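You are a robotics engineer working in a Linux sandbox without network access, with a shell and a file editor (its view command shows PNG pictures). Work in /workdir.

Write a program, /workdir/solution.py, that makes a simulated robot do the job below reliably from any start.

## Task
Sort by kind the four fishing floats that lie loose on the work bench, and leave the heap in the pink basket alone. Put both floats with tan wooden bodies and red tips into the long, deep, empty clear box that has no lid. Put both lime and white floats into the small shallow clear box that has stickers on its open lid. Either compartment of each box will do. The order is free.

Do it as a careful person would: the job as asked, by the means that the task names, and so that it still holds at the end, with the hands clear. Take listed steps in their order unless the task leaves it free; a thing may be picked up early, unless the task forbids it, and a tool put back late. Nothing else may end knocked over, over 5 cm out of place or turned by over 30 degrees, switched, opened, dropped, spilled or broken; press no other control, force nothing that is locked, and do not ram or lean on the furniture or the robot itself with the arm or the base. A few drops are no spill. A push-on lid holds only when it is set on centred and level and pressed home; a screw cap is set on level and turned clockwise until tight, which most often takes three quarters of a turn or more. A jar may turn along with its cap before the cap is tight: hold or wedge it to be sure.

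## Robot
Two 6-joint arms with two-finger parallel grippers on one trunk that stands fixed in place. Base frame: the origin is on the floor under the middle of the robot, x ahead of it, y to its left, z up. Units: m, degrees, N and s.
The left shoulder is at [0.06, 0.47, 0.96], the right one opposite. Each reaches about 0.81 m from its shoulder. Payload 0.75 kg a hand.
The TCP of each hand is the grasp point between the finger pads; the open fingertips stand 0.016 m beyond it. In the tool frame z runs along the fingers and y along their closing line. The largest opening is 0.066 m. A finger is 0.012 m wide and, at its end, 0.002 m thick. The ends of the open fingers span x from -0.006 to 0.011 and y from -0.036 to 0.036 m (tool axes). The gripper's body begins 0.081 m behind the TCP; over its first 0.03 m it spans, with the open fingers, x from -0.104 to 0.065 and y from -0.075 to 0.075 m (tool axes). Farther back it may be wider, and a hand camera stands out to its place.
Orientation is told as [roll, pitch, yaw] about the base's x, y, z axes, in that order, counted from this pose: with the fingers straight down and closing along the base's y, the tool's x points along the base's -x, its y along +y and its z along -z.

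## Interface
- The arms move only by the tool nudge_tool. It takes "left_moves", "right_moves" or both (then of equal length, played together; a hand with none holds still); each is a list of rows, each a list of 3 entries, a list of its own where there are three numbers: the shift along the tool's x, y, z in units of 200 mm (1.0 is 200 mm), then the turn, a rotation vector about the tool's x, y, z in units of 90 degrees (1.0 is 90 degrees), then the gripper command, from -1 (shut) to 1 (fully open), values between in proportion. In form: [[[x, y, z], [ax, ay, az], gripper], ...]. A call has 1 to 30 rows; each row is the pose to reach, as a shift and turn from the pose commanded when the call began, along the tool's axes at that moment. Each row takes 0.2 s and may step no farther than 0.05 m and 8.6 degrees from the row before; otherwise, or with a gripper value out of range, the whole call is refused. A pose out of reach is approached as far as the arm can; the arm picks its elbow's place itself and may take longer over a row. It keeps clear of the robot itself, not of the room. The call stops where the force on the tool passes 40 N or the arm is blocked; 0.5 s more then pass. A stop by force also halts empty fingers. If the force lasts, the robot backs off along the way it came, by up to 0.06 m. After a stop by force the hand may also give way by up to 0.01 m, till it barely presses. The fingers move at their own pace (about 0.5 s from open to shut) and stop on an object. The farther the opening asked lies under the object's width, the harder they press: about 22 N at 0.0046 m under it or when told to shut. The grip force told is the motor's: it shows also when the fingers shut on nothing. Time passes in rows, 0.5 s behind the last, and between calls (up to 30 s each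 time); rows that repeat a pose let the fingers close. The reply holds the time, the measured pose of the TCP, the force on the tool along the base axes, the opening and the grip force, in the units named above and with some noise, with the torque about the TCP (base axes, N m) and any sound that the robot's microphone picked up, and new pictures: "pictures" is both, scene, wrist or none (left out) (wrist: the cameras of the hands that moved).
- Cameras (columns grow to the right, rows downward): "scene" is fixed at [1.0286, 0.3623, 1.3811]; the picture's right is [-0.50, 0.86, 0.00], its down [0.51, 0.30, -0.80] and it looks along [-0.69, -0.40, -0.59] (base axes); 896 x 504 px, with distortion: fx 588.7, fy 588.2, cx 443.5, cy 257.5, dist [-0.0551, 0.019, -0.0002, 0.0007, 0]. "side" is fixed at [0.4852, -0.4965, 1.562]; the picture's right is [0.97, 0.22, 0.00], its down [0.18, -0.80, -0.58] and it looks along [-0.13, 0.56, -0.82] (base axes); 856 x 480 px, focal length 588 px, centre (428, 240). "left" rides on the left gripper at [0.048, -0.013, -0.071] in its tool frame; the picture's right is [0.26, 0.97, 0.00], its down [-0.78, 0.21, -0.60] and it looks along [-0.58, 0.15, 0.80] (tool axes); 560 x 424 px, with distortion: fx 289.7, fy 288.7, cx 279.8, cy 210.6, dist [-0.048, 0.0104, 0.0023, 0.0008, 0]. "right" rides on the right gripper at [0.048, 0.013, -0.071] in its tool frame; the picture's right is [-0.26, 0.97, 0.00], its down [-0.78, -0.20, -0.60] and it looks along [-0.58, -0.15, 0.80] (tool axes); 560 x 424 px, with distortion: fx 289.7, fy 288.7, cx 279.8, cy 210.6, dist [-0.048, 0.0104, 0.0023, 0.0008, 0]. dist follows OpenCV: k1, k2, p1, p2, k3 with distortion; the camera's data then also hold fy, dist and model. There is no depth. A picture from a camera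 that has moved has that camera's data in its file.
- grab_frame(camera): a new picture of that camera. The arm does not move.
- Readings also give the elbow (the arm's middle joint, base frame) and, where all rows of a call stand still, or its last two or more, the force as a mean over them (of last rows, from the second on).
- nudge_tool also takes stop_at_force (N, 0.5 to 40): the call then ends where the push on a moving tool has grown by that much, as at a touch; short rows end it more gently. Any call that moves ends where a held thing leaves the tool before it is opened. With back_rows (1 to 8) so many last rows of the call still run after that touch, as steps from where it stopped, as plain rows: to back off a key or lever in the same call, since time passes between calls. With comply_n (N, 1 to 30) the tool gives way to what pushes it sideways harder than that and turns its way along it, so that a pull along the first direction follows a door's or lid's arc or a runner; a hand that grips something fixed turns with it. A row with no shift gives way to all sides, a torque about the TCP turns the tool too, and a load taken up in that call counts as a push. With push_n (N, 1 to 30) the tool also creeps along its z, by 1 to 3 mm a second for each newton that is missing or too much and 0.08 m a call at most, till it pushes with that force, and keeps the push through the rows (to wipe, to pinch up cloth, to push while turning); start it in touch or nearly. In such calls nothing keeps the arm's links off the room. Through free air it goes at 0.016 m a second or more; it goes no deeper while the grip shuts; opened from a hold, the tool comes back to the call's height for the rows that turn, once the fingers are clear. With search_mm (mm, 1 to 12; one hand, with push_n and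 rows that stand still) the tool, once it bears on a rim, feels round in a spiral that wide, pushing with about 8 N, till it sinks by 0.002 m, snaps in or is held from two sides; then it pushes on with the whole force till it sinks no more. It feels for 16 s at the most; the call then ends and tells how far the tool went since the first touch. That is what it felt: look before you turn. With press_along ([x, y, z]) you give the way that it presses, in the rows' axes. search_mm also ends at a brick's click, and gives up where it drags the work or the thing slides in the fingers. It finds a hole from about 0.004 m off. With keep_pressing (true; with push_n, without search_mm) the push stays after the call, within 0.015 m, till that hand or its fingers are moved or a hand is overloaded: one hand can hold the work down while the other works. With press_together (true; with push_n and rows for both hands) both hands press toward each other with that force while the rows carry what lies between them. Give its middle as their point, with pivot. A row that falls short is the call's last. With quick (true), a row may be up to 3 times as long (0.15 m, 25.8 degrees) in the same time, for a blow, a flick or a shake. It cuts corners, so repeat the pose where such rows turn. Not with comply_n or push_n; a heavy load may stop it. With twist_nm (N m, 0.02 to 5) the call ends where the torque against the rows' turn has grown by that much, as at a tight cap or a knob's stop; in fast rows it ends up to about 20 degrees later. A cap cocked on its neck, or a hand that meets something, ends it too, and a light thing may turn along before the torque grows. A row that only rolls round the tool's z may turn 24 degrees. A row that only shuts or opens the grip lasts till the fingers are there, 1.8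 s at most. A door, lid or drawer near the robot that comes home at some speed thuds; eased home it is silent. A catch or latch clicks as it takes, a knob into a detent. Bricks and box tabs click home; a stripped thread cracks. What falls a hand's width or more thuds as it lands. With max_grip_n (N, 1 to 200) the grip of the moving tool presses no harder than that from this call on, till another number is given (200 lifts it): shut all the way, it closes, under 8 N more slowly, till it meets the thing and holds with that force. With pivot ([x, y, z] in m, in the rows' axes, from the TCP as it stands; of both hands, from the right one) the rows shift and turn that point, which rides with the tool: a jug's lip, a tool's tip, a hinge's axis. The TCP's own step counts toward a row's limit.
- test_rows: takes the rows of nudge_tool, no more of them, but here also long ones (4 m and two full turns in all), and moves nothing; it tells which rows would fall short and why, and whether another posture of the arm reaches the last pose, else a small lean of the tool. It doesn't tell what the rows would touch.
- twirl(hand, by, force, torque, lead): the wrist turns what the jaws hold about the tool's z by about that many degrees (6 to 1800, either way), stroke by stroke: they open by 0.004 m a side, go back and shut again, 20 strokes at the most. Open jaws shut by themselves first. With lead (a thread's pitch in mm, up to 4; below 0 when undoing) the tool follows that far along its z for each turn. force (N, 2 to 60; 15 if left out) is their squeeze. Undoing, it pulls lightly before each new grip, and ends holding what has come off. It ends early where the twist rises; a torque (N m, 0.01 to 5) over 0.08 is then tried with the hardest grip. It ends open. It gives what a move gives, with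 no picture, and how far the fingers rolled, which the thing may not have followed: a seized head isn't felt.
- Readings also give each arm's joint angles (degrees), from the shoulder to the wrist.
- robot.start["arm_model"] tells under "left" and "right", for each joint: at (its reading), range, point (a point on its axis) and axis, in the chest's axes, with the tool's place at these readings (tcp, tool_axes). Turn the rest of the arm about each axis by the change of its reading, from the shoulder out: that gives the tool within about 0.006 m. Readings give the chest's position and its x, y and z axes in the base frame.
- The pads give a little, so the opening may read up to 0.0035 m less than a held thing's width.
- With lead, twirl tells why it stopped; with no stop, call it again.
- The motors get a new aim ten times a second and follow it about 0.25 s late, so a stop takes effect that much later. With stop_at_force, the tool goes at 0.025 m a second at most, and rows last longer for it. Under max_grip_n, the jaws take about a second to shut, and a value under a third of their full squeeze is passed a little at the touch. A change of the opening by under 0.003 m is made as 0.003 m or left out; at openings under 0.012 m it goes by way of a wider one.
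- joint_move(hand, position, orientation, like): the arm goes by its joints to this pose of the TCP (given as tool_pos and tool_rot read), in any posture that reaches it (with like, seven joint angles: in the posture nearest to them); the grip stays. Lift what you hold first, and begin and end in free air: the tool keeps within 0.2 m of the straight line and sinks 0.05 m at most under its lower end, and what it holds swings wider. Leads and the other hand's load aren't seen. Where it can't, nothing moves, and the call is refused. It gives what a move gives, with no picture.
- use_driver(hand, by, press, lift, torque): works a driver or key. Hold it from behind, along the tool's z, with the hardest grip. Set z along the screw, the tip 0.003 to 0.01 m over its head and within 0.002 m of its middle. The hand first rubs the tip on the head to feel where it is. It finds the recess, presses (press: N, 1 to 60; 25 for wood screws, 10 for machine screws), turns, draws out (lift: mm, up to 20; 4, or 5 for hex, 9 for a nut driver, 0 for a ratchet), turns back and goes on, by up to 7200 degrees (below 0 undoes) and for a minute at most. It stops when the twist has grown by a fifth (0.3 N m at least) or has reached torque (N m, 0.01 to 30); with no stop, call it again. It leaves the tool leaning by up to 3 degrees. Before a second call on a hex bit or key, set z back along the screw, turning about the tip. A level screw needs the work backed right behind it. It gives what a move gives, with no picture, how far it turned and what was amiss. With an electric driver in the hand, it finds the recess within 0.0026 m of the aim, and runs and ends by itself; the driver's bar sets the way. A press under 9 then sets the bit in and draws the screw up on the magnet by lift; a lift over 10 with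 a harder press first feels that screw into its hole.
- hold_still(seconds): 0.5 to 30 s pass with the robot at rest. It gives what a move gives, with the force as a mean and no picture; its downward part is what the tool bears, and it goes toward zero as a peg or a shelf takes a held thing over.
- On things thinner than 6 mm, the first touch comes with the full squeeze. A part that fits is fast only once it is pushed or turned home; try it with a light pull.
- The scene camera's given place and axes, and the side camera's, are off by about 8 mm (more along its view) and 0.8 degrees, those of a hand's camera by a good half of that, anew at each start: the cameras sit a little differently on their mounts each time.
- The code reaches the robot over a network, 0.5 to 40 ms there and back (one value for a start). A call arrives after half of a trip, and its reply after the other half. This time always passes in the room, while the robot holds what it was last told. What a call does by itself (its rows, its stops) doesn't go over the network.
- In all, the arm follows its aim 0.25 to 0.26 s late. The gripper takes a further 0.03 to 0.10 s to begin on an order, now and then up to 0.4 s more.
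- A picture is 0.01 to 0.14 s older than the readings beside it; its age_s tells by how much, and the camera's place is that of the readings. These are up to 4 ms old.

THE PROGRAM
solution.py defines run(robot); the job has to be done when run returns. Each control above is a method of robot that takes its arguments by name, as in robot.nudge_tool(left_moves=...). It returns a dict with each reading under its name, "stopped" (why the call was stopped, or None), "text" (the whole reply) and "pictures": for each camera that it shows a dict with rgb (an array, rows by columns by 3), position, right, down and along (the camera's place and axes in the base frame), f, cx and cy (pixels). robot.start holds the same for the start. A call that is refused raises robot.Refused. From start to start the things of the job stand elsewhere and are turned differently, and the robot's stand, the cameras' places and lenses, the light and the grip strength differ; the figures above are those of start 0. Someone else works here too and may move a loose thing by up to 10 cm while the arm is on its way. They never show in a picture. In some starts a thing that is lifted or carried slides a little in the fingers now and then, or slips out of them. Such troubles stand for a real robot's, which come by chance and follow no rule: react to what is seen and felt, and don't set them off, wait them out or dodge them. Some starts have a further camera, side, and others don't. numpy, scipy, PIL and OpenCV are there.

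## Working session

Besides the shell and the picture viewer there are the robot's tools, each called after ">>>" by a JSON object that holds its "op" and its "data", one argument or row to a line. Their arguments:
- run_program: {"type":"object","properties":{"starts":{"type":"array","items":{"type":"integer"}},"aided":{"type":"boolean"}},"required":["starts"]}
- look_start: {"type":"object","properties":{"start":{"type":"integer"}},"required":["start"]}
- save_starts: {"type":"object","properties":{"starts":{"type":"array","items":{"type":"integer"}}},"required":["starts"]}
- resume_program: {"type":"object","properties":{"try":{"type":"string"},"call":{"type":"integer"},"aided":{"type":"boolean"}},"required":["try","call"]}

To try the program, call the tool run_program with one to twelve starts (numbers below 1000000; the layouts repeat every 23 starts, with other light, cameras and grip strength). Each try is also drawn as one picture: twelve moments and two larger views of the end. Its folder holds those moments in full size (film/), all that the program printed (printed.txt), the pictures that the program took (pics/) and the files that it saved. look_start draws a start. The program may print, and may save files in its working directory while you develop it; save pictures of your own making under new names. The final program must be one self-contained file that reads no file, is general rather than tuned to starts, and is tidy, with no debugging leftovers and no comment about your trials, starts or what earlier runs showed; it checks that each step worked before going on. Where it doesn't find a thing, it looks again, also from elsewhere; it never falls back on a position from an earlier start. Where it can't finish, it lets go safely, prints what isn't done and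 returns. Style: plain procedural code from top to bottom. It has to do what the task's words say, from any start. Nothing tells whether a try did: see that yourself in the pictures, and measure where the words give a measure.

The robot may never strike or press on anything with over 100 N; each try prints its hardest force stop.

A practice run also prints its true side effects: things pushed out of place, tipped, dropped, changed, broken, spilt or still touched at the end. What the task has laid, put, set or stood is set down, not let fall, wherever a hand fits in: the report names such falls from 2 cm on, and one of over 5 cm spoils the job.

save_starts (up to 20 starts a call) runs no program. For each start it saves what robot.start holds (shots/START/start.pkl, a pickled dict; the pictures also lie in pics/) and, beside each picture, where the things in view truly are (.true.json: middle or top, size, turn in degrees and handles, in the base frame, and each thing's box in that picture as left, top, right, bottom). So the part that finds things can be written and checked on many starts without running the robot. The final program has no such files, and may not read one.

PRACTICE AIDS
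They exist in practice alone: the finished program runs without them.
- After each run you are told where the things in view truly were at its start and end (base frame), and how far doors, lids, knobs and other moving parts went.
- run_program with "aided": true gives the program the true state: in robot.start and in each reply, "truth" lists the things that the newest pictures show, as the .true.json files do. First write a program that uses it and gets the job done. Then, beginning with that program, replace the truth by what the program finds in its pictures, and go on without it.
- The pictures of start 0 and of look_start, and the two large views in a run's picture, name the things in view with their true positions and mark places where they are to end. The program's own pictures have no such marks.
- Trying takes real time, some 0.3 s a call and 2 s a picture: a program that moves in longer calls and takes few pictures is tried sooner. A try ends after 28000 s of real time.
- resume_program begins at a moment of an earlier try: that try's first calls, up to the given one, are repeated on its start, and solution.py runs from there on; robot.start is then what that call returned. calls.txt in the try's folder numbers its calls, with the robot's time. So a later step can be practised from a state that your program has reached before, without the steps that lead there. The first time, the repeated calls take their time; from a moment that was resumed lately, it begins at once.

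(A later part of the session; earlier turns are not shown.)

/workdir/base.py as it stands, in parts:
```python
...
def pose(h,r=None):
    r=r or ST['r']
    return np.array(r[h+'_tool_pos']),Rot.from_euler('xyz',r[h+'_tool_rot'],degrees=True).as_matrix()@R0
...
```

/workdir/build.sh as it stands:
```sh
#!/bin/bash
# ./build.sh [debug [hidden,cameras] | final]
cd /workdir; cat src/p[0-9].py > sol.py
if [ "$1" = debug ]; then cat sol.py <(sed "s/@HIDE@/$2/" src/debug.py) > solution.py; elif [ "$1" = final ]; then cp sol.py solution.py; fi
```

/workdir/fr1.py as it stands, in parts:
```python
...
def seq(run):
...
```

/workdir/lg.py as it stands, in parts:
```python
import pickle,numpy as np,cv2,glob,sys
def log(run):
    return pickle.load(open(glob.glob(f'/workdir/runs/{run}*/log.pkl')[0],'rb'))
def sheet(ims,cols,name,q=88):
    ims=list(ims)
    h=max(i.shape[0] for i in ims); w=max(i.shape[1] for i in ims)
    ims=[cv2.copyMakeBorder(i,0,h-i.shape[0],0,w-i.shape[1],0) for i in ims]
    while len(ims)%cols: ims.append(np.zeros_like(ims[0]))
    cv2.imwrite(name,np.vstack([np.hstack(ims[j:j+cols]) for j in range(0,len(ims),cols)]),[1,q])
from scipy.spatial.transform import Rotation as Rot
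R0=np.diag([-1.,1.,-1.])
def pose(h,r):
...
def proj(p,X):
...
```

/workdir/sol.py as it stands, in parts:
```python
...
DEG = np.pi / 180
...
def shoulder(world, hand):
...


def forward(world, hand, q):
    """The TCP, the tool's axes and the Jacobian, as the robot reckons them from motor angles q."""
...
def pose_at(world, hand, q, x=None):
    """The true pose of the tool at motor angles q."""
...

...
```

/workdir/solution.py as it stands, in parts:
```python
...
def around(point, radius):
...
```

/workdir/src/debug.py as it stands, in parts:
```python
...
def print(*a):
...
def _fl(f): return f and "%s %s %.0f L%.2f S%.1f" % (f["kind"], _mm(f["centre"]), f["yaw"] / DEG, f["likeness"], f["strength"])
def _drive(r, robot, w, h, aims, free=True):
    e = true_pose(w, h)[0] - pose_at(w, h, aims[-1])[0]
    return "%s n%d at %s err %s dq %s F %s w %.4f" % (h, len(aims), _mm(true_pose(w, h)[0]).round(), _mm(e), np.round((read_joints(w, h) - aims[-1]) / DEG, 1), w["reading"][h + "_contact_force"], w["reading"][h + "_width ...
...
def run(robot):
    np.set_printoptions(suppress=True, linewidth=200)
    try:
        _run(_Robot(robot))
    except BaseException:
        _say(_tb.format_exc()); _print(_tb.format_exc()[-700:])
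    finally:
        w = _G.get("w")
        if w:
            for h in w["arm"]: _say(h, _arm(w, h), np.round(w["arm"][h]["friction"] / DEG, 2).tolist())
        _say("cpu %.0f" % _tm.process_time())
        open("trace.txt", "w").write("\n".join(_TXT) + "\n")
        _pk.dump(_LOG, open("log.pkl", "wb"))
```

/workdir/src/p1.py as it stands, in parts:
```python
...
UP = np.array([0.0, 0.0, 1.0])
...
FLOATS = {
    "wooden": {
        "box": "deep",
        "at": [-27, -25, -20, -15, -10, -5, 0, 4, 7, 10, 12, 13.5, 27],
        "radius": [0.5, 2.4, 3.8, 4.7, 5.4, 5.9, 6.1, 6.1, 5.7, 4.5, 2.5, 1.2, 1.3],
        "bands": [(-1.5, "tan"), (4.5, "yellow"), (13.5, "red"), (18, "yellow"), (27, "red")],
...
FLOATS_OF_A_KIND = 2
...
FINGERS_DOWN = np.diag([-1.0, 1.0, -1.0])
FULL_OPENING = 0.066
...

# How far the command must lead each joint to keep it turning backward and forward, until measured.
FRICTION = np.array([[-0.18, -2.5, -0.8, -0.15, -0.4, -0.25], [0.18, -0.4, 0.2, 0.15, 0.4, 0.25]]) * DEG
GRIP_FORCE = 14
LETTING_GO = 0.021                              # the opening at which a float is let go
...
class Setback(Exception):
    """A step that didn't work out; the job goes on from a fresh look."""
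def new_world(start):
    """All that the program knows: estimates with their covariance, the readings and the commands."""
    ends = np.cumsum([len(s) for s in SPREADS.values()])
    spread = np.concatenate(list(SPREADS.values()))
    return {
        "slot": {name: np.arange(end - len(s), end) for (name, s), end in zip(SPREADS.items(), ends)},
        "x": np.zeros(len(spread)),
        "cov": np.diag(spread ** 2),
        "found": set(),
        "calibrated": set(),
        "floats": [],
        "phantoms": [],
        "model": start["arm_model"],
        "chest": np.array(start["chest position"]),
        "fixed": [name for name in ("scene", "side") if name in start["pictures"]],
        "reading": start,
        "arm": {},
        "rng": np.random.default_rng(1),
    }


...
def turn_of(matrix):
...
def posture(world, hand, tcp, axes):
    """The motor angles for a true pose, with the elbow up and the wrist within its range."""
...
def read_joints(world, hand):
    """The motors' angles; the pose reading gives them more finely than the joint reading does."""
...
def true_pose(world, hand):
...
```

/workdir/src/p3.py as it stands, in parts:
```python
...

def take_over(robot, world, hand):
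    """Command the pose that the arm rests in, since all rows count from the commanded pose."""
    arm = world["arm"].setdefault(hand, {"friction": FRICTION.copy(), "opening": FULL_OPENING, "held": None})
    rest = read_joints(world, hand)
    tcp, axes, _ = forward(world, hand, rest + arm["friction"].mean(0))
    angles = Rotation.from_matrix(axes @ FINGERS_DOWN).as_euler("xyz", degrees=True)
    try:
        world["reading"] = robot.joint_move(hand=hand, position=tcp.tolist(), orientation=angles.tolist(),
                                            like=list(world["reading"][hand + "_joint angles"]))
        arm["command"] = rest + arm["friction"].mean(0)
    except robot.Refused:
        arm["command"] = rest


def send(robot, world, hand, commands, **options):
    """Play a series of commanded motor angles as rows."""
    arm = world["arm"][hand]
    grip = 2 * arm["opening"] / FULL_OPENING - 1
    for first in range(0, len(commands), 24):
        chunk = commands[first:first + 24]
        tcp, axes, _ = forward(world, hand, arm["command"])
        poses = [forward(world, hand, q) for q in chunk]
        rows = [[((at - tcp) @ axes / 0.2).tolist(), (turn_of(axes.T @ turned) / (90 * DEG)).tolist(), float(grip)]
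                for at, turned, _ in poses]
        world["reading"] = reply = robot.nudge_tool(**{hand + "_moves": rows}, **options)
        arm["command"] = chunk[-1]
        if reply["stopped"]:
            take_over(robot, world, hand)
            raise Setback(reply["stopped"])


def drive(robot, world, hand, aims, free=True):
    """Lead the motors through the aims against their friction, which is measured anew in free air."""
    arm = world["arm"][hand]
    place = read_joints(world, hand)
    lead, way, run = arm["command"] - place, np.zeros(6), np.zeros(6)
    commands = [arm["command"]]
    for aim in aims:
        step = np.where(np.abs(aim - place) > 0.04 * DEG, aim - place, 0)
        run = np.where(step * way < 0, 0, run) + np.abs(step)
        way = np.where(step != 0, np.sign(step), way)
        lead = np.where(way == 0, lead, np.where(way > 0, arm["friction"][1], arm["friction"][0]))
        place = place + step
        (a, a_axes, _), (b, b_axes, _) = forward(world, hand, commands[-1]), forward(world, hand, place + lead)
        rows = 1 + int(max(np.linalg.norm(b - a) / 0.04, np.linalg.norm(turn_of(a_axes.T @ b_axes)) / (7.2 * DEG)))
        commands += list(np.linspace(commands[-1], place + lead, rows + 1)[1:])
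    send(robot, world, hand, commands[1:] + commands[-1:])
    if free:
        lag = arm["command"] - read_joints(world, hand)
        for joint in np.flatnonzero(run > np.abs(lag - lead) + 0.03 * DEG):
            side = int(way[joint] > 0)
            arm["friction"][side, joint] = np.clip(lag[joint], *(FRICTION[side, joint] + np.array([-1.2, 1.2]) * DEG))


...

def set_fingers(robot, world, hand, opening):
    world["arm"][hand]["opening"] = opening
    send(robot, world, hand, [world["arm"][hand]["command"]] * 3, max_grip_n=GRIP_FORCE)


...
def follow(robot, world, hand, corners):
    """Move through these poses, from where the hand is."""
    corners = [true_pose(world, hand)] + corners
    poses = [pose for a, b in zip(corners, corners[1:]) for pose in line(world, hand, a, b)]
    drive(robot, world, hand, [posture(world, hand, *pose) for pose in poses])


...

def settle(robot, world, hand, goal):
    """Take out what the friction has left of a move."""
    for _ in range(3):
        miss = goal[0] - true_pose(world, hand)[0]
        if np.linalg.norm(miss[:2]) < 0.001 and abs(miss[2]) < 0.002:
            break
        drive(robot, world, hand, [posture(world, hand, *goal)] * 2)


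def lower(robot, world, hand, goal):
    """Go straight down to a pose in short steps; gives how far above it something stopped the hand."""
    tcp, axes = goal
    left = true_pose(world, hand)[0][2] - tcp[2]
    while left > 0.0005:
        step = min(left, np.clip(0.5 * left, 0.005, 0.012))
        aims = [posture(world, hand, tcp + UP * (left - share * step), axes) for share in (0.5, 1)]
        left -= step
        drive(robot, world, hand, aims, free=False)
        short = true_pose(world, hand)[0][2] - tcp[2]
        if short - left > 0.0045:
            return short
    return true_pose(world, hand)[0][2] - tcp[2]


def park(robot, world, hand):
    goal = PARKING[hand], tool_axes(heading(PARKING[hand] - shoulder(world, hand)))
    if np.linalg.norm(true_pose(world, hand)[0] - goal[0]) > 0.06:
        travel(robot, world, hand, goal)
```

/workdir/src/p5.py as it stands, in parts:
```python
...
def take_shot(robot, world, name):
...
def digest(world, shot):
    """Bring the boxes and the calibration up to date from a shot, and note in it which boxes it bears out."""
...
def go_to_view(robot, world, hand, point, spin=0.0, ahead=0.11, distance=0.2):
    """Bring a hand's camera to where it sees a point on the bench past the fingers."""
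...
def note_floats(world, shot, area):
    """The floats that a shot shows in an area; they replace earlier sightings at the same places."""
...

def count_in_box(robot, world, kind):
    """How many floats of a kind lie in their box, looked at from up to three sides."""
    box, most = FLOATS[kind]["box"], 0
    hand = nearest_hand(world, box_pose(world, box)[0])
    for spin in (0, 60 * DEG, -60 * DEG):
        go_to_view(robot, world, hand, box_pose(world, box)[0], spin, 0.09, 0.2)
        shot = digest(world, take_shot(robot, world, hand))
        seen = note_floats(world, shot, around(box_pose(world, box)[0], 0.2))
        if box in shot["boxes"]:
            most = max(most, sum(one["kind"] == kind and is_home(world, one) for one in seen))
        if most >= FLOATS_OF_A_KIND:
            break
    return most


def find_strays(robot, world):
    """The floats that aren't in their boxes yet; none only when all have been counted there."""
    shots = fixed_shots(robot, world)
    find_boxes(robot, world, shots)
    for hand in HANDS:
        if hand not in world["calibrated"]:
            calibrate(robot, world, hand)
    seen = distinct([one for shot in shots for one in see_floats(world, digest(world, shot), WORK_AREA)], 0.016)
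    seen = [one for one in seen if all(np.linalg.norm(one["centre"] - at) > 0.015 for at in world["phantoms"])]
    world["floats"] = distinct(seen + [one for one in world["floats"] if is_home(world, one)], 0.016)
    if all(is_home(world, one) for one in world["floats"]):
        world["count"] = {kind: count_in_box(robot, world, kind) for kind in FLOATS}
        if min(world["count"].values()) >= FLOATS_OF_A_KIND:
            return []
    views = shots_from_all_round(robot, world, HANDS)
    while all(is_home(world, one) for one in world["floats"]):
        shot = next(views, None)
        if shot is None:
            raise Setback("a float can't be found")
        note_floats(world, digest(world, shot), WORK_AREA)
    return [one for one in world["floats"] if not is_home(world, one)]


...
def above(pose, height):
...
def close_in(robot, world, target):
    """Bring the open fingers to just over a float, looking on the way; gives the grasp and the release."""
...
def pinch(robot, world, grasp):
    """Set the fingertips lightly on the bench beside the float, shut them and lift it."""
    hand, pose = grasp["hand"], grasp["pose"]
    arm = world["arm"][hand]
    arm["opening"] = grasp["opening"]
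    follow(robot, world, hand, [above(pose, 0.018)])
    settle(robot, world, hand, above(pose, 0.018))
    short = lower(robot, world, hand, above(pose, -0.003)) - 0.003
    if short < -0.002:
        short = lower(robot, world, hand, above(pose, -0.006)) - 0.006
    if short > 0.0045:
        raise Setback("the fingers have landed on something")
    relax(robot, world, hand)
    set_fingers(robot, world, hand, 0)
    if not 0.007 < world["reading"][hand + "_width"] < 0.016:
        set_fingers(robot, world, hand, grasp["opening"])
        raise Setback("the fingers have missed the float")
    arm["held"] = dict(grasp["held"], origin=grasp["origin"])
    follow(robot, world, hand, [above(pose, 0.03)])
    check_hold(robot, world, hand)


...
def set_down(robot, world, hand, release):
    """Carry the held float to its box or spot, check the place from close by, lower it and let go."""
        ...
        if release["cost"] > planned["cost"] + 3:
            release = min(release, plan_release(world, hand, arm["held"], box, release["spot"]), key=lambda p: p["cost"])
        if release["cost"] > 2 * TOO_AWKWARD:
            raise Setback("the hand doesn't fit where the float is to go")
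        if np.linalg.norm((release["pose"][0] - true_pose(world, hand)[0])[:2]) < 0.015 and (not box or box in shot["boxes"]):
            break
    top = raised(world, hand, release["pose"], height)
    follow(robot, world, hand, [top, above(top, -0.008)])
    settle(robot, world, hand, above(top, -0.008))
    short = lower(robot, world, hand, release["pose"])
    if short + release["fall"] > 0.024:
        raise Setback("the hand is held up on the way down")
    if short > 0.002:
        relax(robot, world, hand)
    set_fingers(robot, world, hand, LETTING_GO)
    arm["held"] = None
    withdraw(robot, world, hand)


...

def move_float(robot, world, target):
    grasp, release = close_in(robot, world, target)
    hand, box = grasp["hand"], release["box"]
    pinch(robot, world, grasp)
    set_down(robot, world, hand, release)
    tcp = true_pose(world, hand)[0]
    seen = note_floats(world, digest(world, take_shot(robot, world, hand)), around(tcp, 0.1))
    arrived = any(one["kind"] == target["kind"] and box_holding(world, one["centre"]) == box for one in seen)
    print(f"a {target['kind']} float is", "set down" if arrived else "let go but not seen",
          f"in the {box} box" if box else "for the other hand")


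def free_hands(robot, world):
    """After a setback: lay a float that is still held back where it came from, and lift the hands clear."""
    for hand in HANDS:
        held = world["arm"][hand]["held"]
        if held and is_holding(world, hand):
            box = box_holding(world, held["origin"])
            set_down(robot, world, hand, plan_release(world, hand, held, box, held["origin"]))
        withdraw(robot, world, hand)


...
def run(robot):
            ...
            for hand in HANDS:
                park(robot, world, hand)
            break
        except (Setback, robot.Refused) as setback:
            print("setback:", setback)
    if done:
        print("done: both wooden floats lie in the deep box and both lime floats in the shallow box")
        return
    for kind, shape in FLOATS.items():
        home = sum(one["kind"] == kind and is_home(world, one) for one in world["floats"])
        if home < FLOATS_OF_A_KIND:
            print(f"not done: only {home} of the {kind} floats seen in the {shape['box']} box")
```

```bash
cd /workdir && cat runs/007*/out.txt
```

```text
arrive [22. 35. 66.  2. 64. -7.] [-1.5 -0.1 -3.2] [-0.07 -0.2  -0.2   0.01 -0.09 -0.18]
rep [22. 35. 67.  2. 64. -7.] [-1.2  0.4 -3.3] [ 0.02 -0.23 -0.16 -0.09 -0.09 -0.07]
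rep [22. 35. 68.  2. 63. -7.] [-1.2  0.3 -2.9] [ 0.01 -0.15 -0.24 -0.1   0.01 -0.07]
rep [22. 36. 68.  2. 62. -7.] [-0.9  0.2 -2.6] [ 0.02 -0.21 -0.08 -0.1  -0.1  -0.07]
rep [22. 36. 68.  2. 61. -7.] [-1.1  0.2 -3.5] [-0.01 -0.29 -0.1  -0.06 -0.09 -0.21]
rep [22. 36. 69.  2. 60. -7.] [-1.   0.5 -3.1] [ 0.03 -0.27 -0.06 -0.07 -0.15 -0.17]
rep [22. 37. 70.  2. 60. -7.] [-1.6  0.4 -3.2] [ 0.   -0.17 -0.25 -0.09 -0.06 -0.08]
rep [22. 37. 70.  2. 59. -7.] [-1.4  0.5 -2.5] [ 0.02 -0.1  -0.27 -0.08 -0.02 -0.17]
arrive [22. 35. 67.  2. 64. -7.] [-1.   1.  -2.7] [ 0.02 -0.02 -0.45  0.09  0.19 -0.17]
part [22. 35. 67.  2. 63. -7.] [-1.7  0.9 -3.1] [ 0.03  0.   -0.55 -0.02  0.17  0.  ]
part [22. 35. 68.  2. 63. -7.] [-1.4  0.5 -2.1] [ 0.    0.02 -0.4  -0.03  0.11 -0.02]
part [22. 36. 68.  2. 62. -7.] [-1.2  0.6 -2.7] [ 0.02 -0.05 -0.4  -0.04  0.17  0.  ]
part [22. 36. 69.  2. 61. -7.] [-1.5  0.6 -2.9] [ 0.01 -0.   -0.52 -0.03  0.25 -0.01]
part [22. 36. 69.  2. 60. -7.] [-1.4  0.6 -2.4] [ 0.01 -0.   -0.43 -0.03  0.15 -0.01]
part [22. 36. 70.  2. 59. -7.] [-1.6  0.6 -3. ] [ 0.   -0.   -0.54 -0.04  0.27 -0.01]
part [22. 37. 70.  2. 59. -7.] [-2.1  0.8 -2.6] [-0.01  0.13 -0.7  -0.    0.3  -0.13]
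arrive [19. 62. 21.  2. 85. -9.] [ -4.1   1.2 -30.4] [-0.03 -1.97 -1.47  0.01  0.38 -0.06]
far1 [19. 62. 22.  2. 83. -9.] [-2.5  1.8 -8.1] [ 0.08 -0.03 -1.32 -0.01  0.22  0.  ]
far1 [19. 62. 22.  2. 83. -9.] [ -2.5   1.8 -10.8] [ 0.06 -1.01  0.17  0.07 -0.64 -0.06]
far1 [19. 63. 24.  2. 81. -9.] [ -3.8   1.6 -18.9] [-0.   -1.69  0.07  0.09 -0.56 -0.1 ]
far1 [19. 63. 25.  2. 80. -9.] [ -4.1   1.5 -21.5] [ 0.   -2.09  0.4   0.02 -0.7  -0.08]
far1 [19. 63. 27.  2. 79. -9.] [ -5.    1.7 -24.9] [-0.02 -2.23  0.06  0.07 -0.52 -0.1 ]
far1 [19. 63. 28.  2. 78. -9.] [ -5.4   1.4 -26. ] [-0.07 -2.4   0.21  0.1  -0.6  -0.15]
far1 [19. 62. 30.  2. 76. -9.] [ -6.8   1.9 -28.9] [-0.06 -2.31 -0.49  0.06 -0.3  -0.21]
arrive [19. 62. 21.  2. 85. -9.] [ -4.7   3.7 -35.6] [ 0.19 -2.1  -2.13 -0.05  0.55  0.16]
far3 [19. 62. 22.  2. 83. -9.] [ -2.6   1.4 -12.2] [ 0.05 -0.01 -2.14 -0.04  0.91  0.2 ]
far3 [ 19.  62.  24.   2.  81. -10.] [ -4.1   1.6 -16.9] [ 0.05 -0.58 -1.79 -0.12  0.46  0.21]
far3 [ 19.  62.  24.   2.  81. -10.] [ -3.4   0.9 -16.1] [ 0.02 -1.27 -0.28 -0.12 -0.26  0.15]
far3 [19. 62. 27.  2. 79. -9.] [ -6.2   1.4 -26.3] [-0.05 -1.39 -1.87 -0.05  0.54  0.04]
far3 [19. 62. 28.  2. 78. -9.] [ -6.1   1.2 -25.5] [-0.06 -1.48 -1.55 -0.07  0.42  0.02]
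far3 [ 19.  62.  30.   2.  77. -10.] [ -6.3   1.  -26. ] [-0.08 -1.6  -1.41 -0.08  0.39  0.11]
far3 [ 19.  62.  30.   2.  76. -10.] [ -7.    1.2 -26.9] [-0.06 -1.76 -1.23 -0.16  0.16  0.14]
arrive [22. 39. 53.  2. 75. -7.] [-1.7  1.3 -5.6] [ 0.07 -0.18 -0.62 -0.03  0.01  0.01]
big3 [22. 39. 55.  2. 73. -7.] [-1.6  0.1 -2.8] [-0.11 -0.04 -0.38  0.18 -0.03 -0.  ]
big3 [22. 39. 56.  2. 71. -7.] [-2.  -0.4 -3.5] [-0.11 -0.13 -0.33  0.01 -0.11 -0.05]
big3 [21. 39. 58.  2. 69. -8.] [-1.6  0.9 -2.6] [ 0.07 -0.11 -0.21 -0.14 -0.28  0.18]
big3 [22. 40. 60.  2. 67. -8.] [-1.9  0.7 -2. ] [ 0.   -0.03 -0.23 -0.01 -0.31  0.06]
big3 [22. 40. 61.  2. 65. -8.] [-2.   0.7 -2.6] [ 0.03 -0.05 -0.31 -0.13 -0.23  0.15]
big3 [22. 41. 62.  2. 63. -8.] [-2.3  0.8 -2.4] [ 0.04 -0.   -0.36 -0.14 -0.22  0.16]
big3 [22. 41. 64.  2. 61. -8.] [-2.4  0.8 -2.5] [ 0.03  0.01 -0.41 -0.14 -0.19  0.16]
```

```bash
cd /workdir
cat > fr4.py <<'EOF'
import sys,numpy as np
from fr1 import seq,S,DEG
from scipy.optimize import least_squares
np.set_printoptions(suppress=True,linewidth=220,precision=2)
data=[]
for run in sys.argv[1:]:
    w,out=seq(run)
    for h in S.HANDS:
        for a,b in zip(out[h],out[h][1:]):
            if b['jm']: continue
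            p,R,J=S.forward(w,h,b['q'])
            if S.pose_at(w,h,b['q'])[0][2]<0.79: continue
            cs=np.array(b['cs'])
            reach=np.array([np.linalg.norm((S.forward(w,h,c)[0]-.13*S.forward(w,h,c)[1][:,2]-S.shoulder(w,h))[:2]) for c in cs])
            data.append(dict(run=run,h=h,n=b['n'],q0=a['q'],cs=cs,q=b['q'],J=J,reach=reach))
print(len(data))
def leads(p,reach):
    lo=np.array([-p[0],p[1]+p[2]*reach,p[5],-p[7],-p[8]+p[10],-p[9]]); hi=np.array([p[0],p[3]+p[4]*reach,p[6],p[7],p[8]+p[10],p[9]])
    return lo*DEG,hi*DEG
def pred(p,d):
    q=d['q0']
    for c,r in zip(d['cs'],d['reach']):
        lo,hi=leads(p,r); q=np.clip(q,c-hi,c-lo)
    return q
W=np.r_[[1000]*3,[200]*3]
def res(p,D): return np.concatenate([W*(d['J']@(d['q']-pred(p,d))) for d in D])
p0=np.array([.15,0,-5,-.3,0,-.9,.2,.15,.45,.2,0])
def fit(D,tag):
    r=least_squares(lambda p:np.r_[res(p,D),(p-p0)*.5],p0,loss='cauchy',f_scale=1.5)
    e=res(r.x,D).reshape(-1,6); print(tag,len(D),r.x,'\n   mad',np.median(abs(e),0)*1.48,'p95',np.percentile(abs(e),95,0),'max',abs(e).max(0)); return r.x,e
p,e=fit(data,'all')
for d,x in zip(data,e):
    if abs(x[:3]).max()>4: print(d['run'],d['h'],d['n'],len(d['cs']),x,(d['q']-pred(p,d))/DEG,(d['q']/DEG).round())
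for run in sys.argv[1:]:
    for h in S.HANDS:
        D=[d for d in data if d['run']==run and d['h']==h]
        if len(D)>10: fit(D,run+h)
EOF
OMP_NUM_THREADS=1 python fr4.py 005 | cut -c1-220
```

```text
97
all 97 [ 0.15  0.12 -5.5   0.72 -1.99 -0.74 -0.02  0.1   0.2   0.19 -0.02] 
   mad [0.43 0.38 0.56 0.49 0.58 0.51] p95 [0.97 0.99 1.76 1.11 0.96 1.  ] max [1.75 1.37 3.24 1.35 1.46 1.18]
005left 65 [ 0.16  0.18 -5.58  1.05 -2.51 -0.77 -0.06  0.13  0.2   0.18 -0.02] 
   mad [0.54 0.39 0.5  0.47 0.54 0.52] p95 [0.95 1.03 2.37 1.17 0.93 0.89] max [1.72 1.36 3.36 1.4  1.35 1.12]
005right 32 [ 0.14  0.02 -5.24  0.42 -1.44 -0.73 -0.02  0.06  0.18  0.22  0.03] 
   mad [0.31 0.32 0.51 0.44 0.67 0.47] p95 [0.67 0.81 1.21 0.72 0.9  0.94] max [0.87 1.03 1.78 1.29 1.16 1.17]
```

```bash
cd /workdir && python - <<'EOF'
import re
p=open('src/p1.py').read()
old=p[p.index("# How far the command must lead each joint"):p.index("GRIP_FORCE")]
p=p.replace(old,'''# How far the command must lead each joint to turn it backward and forward, and what a metre of reach adds.
LEAD = np.array([[-0.15, 0.12, -0.74, -0.1, -0.22, -0.19], [0.15, 0.72, -0.02, 0.1, 0.18, 0.19]]) * DEG
LEAD_PER_METRE = np.array([[0, -5.5, 0, 0, 0, 0], [0, -2.0, 0, 0, 0, 0]]) * DEG
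''')
open('src/p1.py','w').write(p)
p=open('src/p3.py').read()
a=p.index("def take_over"); b=p.index("def send")
p=p[:a]+'''def leads(world, hand, q):
    """By how much the commands must lead the motors, against weight and friction, going backward and forward."""
    tcp, axes, _ = forward(world, hand, q)
    return LEAD + LEAD_PER_METRE * np.linalg.norm((tcp - 0.13 * axes[:, 2] - shoulder(world, hand))[:2])


def take_over(robot, world, hand):
    """Command the pose that the arm rests in, since all rows count from the commanded pose."""
    arm = world["arm"].setdefault(hand, {"opening": FULL_OPENING, "held": None})
    arm["aim"] = arm["command"] = read_joints(world, hand)
    command = arm["aim"] + leads(world, hand, arm["aim"]).mean(0)
    tcp, axes, _ = forward(world, hand, command)
    angles = Rotation.from_matrix(axes @ FINGERS_DOWN).as_euler("xyz", degrees=True)
    try:
        world["reading"] = robot.joint_move(hand=hand, position=tcp.tolist(), orientation=angles.tolist(),
                                            like=list(world["reading"][hand + "_joint angles"]))
        arm["command"] = command
    except robot.Refused as refusal:
        print("the", hand, "arm goes on from its measured pose:", refusal)


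'''+p[b:]
a=p.index("def drive"); b=p.index("def set_fingers")
p=p[:a]+'''def drive(robot, world, hand, aims):
    """Lead the motors through the aims against their friction."""
    arm = world["arm"][hand]
    commands = [arm["command"]]
    for before, aim in zip([arm["aim"]] + aims, aims):
        backward, onward = leads(world, hand, aim)
        kept = np.clip(commands[-1] - before, backward, onward)
        command = aim + np.where(np.abs(aim - before) < 0.02 * DEG, kept, np.where(aim > before, onward, backward))
        (a, a_axes, _), (b, b_axes, _) = forward(world, hand, commands[-1]), forward(world, hand, command)
        rows = 1 + int(max(np.linalg.norm(b - a) / 0.04, np.linalg.norm(turn_of(a_axes.T @ b_axes)) / (7.2 * DEG)))
        commands += list(np.linspace(commands[-1], command, rows + 1)[1:])
    send(robot, world, hand, commands[1:] + commands[-1:])
    arm["aim"] = aims[-1]


def relax(robot, world, hand):
    """Rest the arm where it is, so that it presses on nothing."""
    arm = world["arm"][hand]
    arm["aim"] = read_joints(world, hand)
    rest = arm["aim"] + leads(world, hand, arm["aim"]).mean(0)
    send(robot, world, hand, list(np.linspace(arm["command"], rest, 4)[1:]))


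'''+p[b:]
p=p.replace('''    corners = [true_pose(world, hand)] + corners
''','''    corners = [pose_at(world, hand, world["arm"][hand]["aim"])] + corners
''')
a=p.index("def settle"); b=p.index("def park")
p=p[:a]+'''def lower(robot, world, hand, goal):
    """Go on straight down to a pose in short steps, until something holds the hand up; gives the way left."""
    tcp, axes = goal
    drift = true_pose(world, hand)[0] - pose_at(world, hand, world["arm"][hand]["aim"])[0]
    short = planned = true_pose(world, hand)[0][2] - tcp[2]
    while planned > 0.0005:
        step = min(planned, np.clip(0.3 * planned, 0.003, 0.009))
        planned -= step
        drive(robot, world, hand, [posture(world, hand, tcp + UP * planned - drift, axes)])
        before, short = short, true_pose(world, hand)[0][2] - tcp[2]
        if short - planned > 0.0025 and before - short < 0.4 * step:
            relax(robot, world, hand)
            break
    return short


'''+p[b:]
open('src/p3.py','w').write(p)
p=open('src/p5.py').read()
old=p[p.index("    follow(robot, world, hand, [above(pose, 0.018)])"):p.index("    set_fingers(robot, world, hand, 0)\n")]
p=p.replace(old,'''    follow(robot, world, hand, [above(pose, 0.024), above(pose, 0.015)])
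    if lower(robot, world, hand, above(pose, -0.008)) > 0.008 + 0.005:
        raise Setback("the fingers have landed on something")
''')
p=p.replace('''    settle(robot, world, hand, above(top, -0.008))
''','')
p=p.replace('''    if short > 0.002:
        relax(robot, world, hand)
''','')
old=p[p.index("def move_float"):p.index("def free_hands")]
p=p.replace(old,'''def move_float(robot, world, target):
    """Bring a float to its box, or to where the other hand can take it on, and see that it has arrived."""
    kind = target["kind"]
    grasp, release = close_in(robot, world, target)
    hand, box = grasp["hand"], release["box"]
    pinch(robot, world, grasp)
    set_down(robot, world, hand, release)
    if box:
        wanted = min(world["sorted"][kind] + 1, FLOATS_OF_A_KIND)
        if count_in_box(robot, world, kind, wanted) < wanted:
            raise Setback(f"the {kind} float isn't to be seen in the {box} box")
    else:
        go_to_view(robot, world, hand, release["spot"])
        seen = note_floats(world, digest(world, take_shot(robot, world, hand)), around(release["spot"], 0.06))
        if not any(one["kind"] == kind for one in seen):
            raise Setback(f"the {kind} float isn't where it was laid down")
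    print(f"a {kind} float is set down", f"in the {box} box" if box else "for the other hand")


''')
p=p.replace('''def count_in_box(robot, world, kind):
    """How many floats of a kind lie in their box, looked at from up to three sides."""''','''def count_in_box(robot, world, kind, wanted):
    """How many floats of a kind lie in their box; while they are too few, it looks from up to three sides."""''')
p=p.replace('''        if most >= FLOATS_OF_A_KIND:
            break
    return most''','''        if most >= wanted:
            break
    world["sorted"][kind] = most
    return most''')
p=p.replace('''        world["count"] = {kind: count_in_box(robot, world, kind) for kind in FLOATS}
        if min(world["count"].values()) >= FLOATS_OF_A_KIND:
            return []''','''        if min(count_in_box(robot, world, kind, FLOATS_OF_A_KIND) for kind in FLOATS) >= FLOATS_OF_A_KIND:
            return []''')
old=p[p.index("    for kind, shape in FLOATS.items():\n        home"):]
p=p.replace(old,'''    for kind, count in world["sorted"].items():
        if count < FLOATS_OF_A_KIND:
            print(f"not done: {FLOATS_OF_A_KIND - count} of the {kind} floats not seen in the {FLOATS[kind]['box']} box")
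''')
open('src/p5.py','w').write(p)
p=open('src/p1.py').read()
p=p.replace('''        "phantoms": [],
''','''        "phantoms": [],
        "sorted": dict.fromkeys(FLOATS, 0),
''')
open('src/p1.py','w').write(p)
p=open('src/debug.py').read()
p=p.replace("def _drive(r, robot, w, h, aims, free=True):","def _drive(r, robot, w, h, aims):").replace(', np.round(w["arm"][h]["friction"] / DEG, 2).tolist())',')')
open('src/debug.py','w').write(p)
EOF
./build.sh debug; python -c "import ast;ast.parse(open('solution.py').read())"
```

```text
(no output)
```

>>> {"op": "run_program", "data": {
  "starts": [1,2,3],
  "aided": true
}}

```text
start 1: the program ran to its end; ended at 291 s after 160 calls; force stops 0; side effects: none; picture: runs/008_start1/film.png
truly, at the start (base frame, m): wooden float middle [0.567, 0.166, 0.766], turned 179.0 degrees; deep sorting box middle [0.622, 0.085, 0.791], turned -135.0 degrees; wooden float middle [0.442, 0.14, 0.766], turned -99.0 degrees; large lime float middle [0.424, -0.037, 0.767], turned -109.0 degrees; labelled sorting box middle [0.529, -0.104, 0.775], turned -150.0 degrees; large lime float middle [0.294, -0.019, 0.767], turned -88.0 degrees; labelled sorting box lid middle [0.574, -0.184, 0.785], turned to 179.5 degrees (shut 0.0, open 182.0); white jar lid middle [0.654, -0.046, 0.767], turned -135.0 degrees
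truly, at the end (base frame, m): wooden float middle [0.601, 0.021, 0.769], turned -153.0 degrees; deep sorting box middle [0.623, 0.084, 0.791], turned -135.0 degrees; wooden float middle [0.61, 0.051, 0.769], turned 142.0 degrees; large lime float middle [0.502, -0.123, 0.769], turned 120.0 degrees; labelled sorting box middle [0.529, -0.104, 0.775], turned -150.0 degrees; large lime float middle [0.499, -0.101, 0.771], turned -101.0 degrees; dish cloth middle [0.474, -0.575, 0.801], its own corners [[0.465, -0.41, 0.801], [0.312, -0.578, 0.802], [0.481, -0.733, 0.801], [0.633, -0.565, 0.801]], 100% lying open; labelled sorting box lid middle [0.574, -0.184, 0.785], turned to 179.5 degrees (shut 0.0, open 182.0); test glass middle [0.707, -0.311, 0.822], turned -135.0 degrees
truly, parts that move: labelled sorting box lid turns from 0 (shut) to 182 (open) degrees: 179.5 at the start, 179.5 to 179.5 on the way, 179.5 at the end; scale tare button slides from 0 (shut) to 2 (open) mm: -0 at the start, -0 to -0 on the way, -0 at the end; swivel box lid turns from 0 (shut) to 182 (open) degrees: -0 at the start, -0 to -0 on the way, -0 at the end
[54] a wooden float is set down in the deep box
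[90] a wooden float is set down in the deep box
[121] a lime float is set down in the shallow box
[151] a lime float is set down in the shallow box
[160] done: both wooden floats lie in the deep box and both lime floats in the shallow box

start 2: the program ran to its end; ended at 295 s after 165 calls; force stops 0; side effects: none; picture: runs/008_start2/film.png
truly, at the start (base frame, m): wooden float middle [0.561, 0.213, 0.766], turned 6.0 degrees; deep sorting box middle [0.622, 0.085, 0.791], turned -135.0 degrees; wooden float middle [0.509, 0.126, 0.766], turned 50.0 degrees; large lime float middle [0.413, 0.096, 0.767], turned -121.0 degrees; labelled sorting box middle [0.496, -0.168, 0.775], turned -106.0 degrees; large lime float middle [0.313, -0.056, 0.767], turned 111.0 degrees; labelled sorting box lid middle [0.584, -0.194, 0.785], turned to 179.5 degrees (shut 0.0, open 182.0); white jar lid middle [0.654, -0.046, 0.767], turned -135.0 degrees
truly, at the end (base frame, m): wooden float middle [0.606, 0.047, 0.769], turned -40.0 degrees; deep sorting box middle [0.622, 0.085, 0.791], turned -135.0 degrees; wooden float middle [0.584, 0.022, 0.769], turned -49.0 degrees; large lime float middle [0.498, -0.141, 0.77], turned -71.0 degrees; labelled sorting box middle [0.496, -0.168, 0.775], turned -106.0 degrees; large lime float middle [0.487, -0.197, 0.77], turned -137.0 degrees; dish cloth middle [0.474, -0.575, 0.801], its own corners [[0.465, -0.41, 0.801], [0.312, -0.577, 0.802], [0.481, -0.733, 0.801], [0.634, -0.565, 0.801]], 100% lying open; labelled sorting box lid middle [0.584, -0.194, 0.785], turned to 179.5 degrees (shut 0.0, open 182.0); test glass middle [0.707, -0.311, 0.822], turned -135.0 degrees
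truly, parts that move: labelled sorting box lid turns from 0 (shut) to 182 (open) degrees: 179.5 at the start, 179.5 to 179.5 on the way, 179.5 at the end; scale tare button slides from 0 (shut) to 2 (open) mm: -0 at the start, -0 to -0 on the way, -0 at the end; swivel box lid turns from 0 (shut) to 182 (open) degrees: -0 at the start, -0 to -0 on the way, -0 at the end
[53] a wooden float is set down in the deep box
[86] a lime float is set down in the shallow box
[123] a wooden float is set down in the deep box
[156] a lime float is set down in the shallow box
[165] done: both wooden floats lie in the deep box and both lime floats in the shallow box

start 3: the program ran to its end; ended at 315 s after 175 calls; force stops 0; side effects: none; picture: runs/008_start3/film.png
truly, at the start (base frame, m): wooden float middle [0.61, 0.206, 0.766], turned -113.0 degrees; deep sorting box middle [0.622, 0.085, 0.791], turned -135.0 degrees; wooden float middle [0.495, 0.205, 0.766], turned 57.0 degrees; large lime float middle [0.444, -0.06, 0.767], turned 10.0 degrees; labelled sorting box middle [0.516, -0.164, 0.775], turned -134.0 degrees; large lime float middle [0.283, -0.048, 0.767], turned 142.0 degrees; labelled sorting box lid middle [0.583, -0.227, 0.785], turned to 179.5 degrees (shut 0.0, open 182.0)
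truly, at the end (base frame, m): wooden float middle [0.588, 0.03, 0.769], turned -59.0 degrees; deep sorting box middle [0.624, 0.083, 0.791], turned -135.0 degrees; wooden float middle [0.603, 0.036, 0.769], turned 129.0 degrees; large lime float middle [0.496, -0.188, 0.77], turned 13.0 degrees; labelled sorting box middle [0.516, -0.164, 0.775], turned -134.0 degrees; large lime float middle [0.54, -0.146, 0.77], turned -165.0 degrees; dish cloth middle [0.474, -0.575, 0.801], its own corners [[0.465, -0.41, 0.801], [0.312, -0.578, 0.802], [0.481, -0.733, 0.801], [0.633, -0.565, 0.801]], 100% lying open; labelled sorting box lid middle [0.583, -0.227, 0.785], turned to 179.5 degrees (shut 0.0, open 182.0)
truly, parts that move: labelled sorting box lid turns from 0 (shut) to 182 (open) degrees: 179.5 at the start, 179.5 to 179.5 on the way, 179.5 at the end; scale tare button slides from 0 (shut) to 2 (open) mm: -0 at the start, -0 to -0 on the way, -0 at the end; swivel box lid turns from 0 (shut) to 182 (open) degrees: -0 at the start, -0 to -0 on the way, -0 at the end; top right small parts cabinet drawer slides from 0 (shut) to 117 (open) mm: 0 at the start, 0 to 0 on the way, 0 at the end
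[49] a lime float is set down in the shallow box
[85] a wooden float is set down in the deep box
[131] a lime float is set down in the shallow box
[166] a wooden float is set down in the deep box
[175] done: both wooden floats lie in the deep box and both lime floats in the shallow box
```

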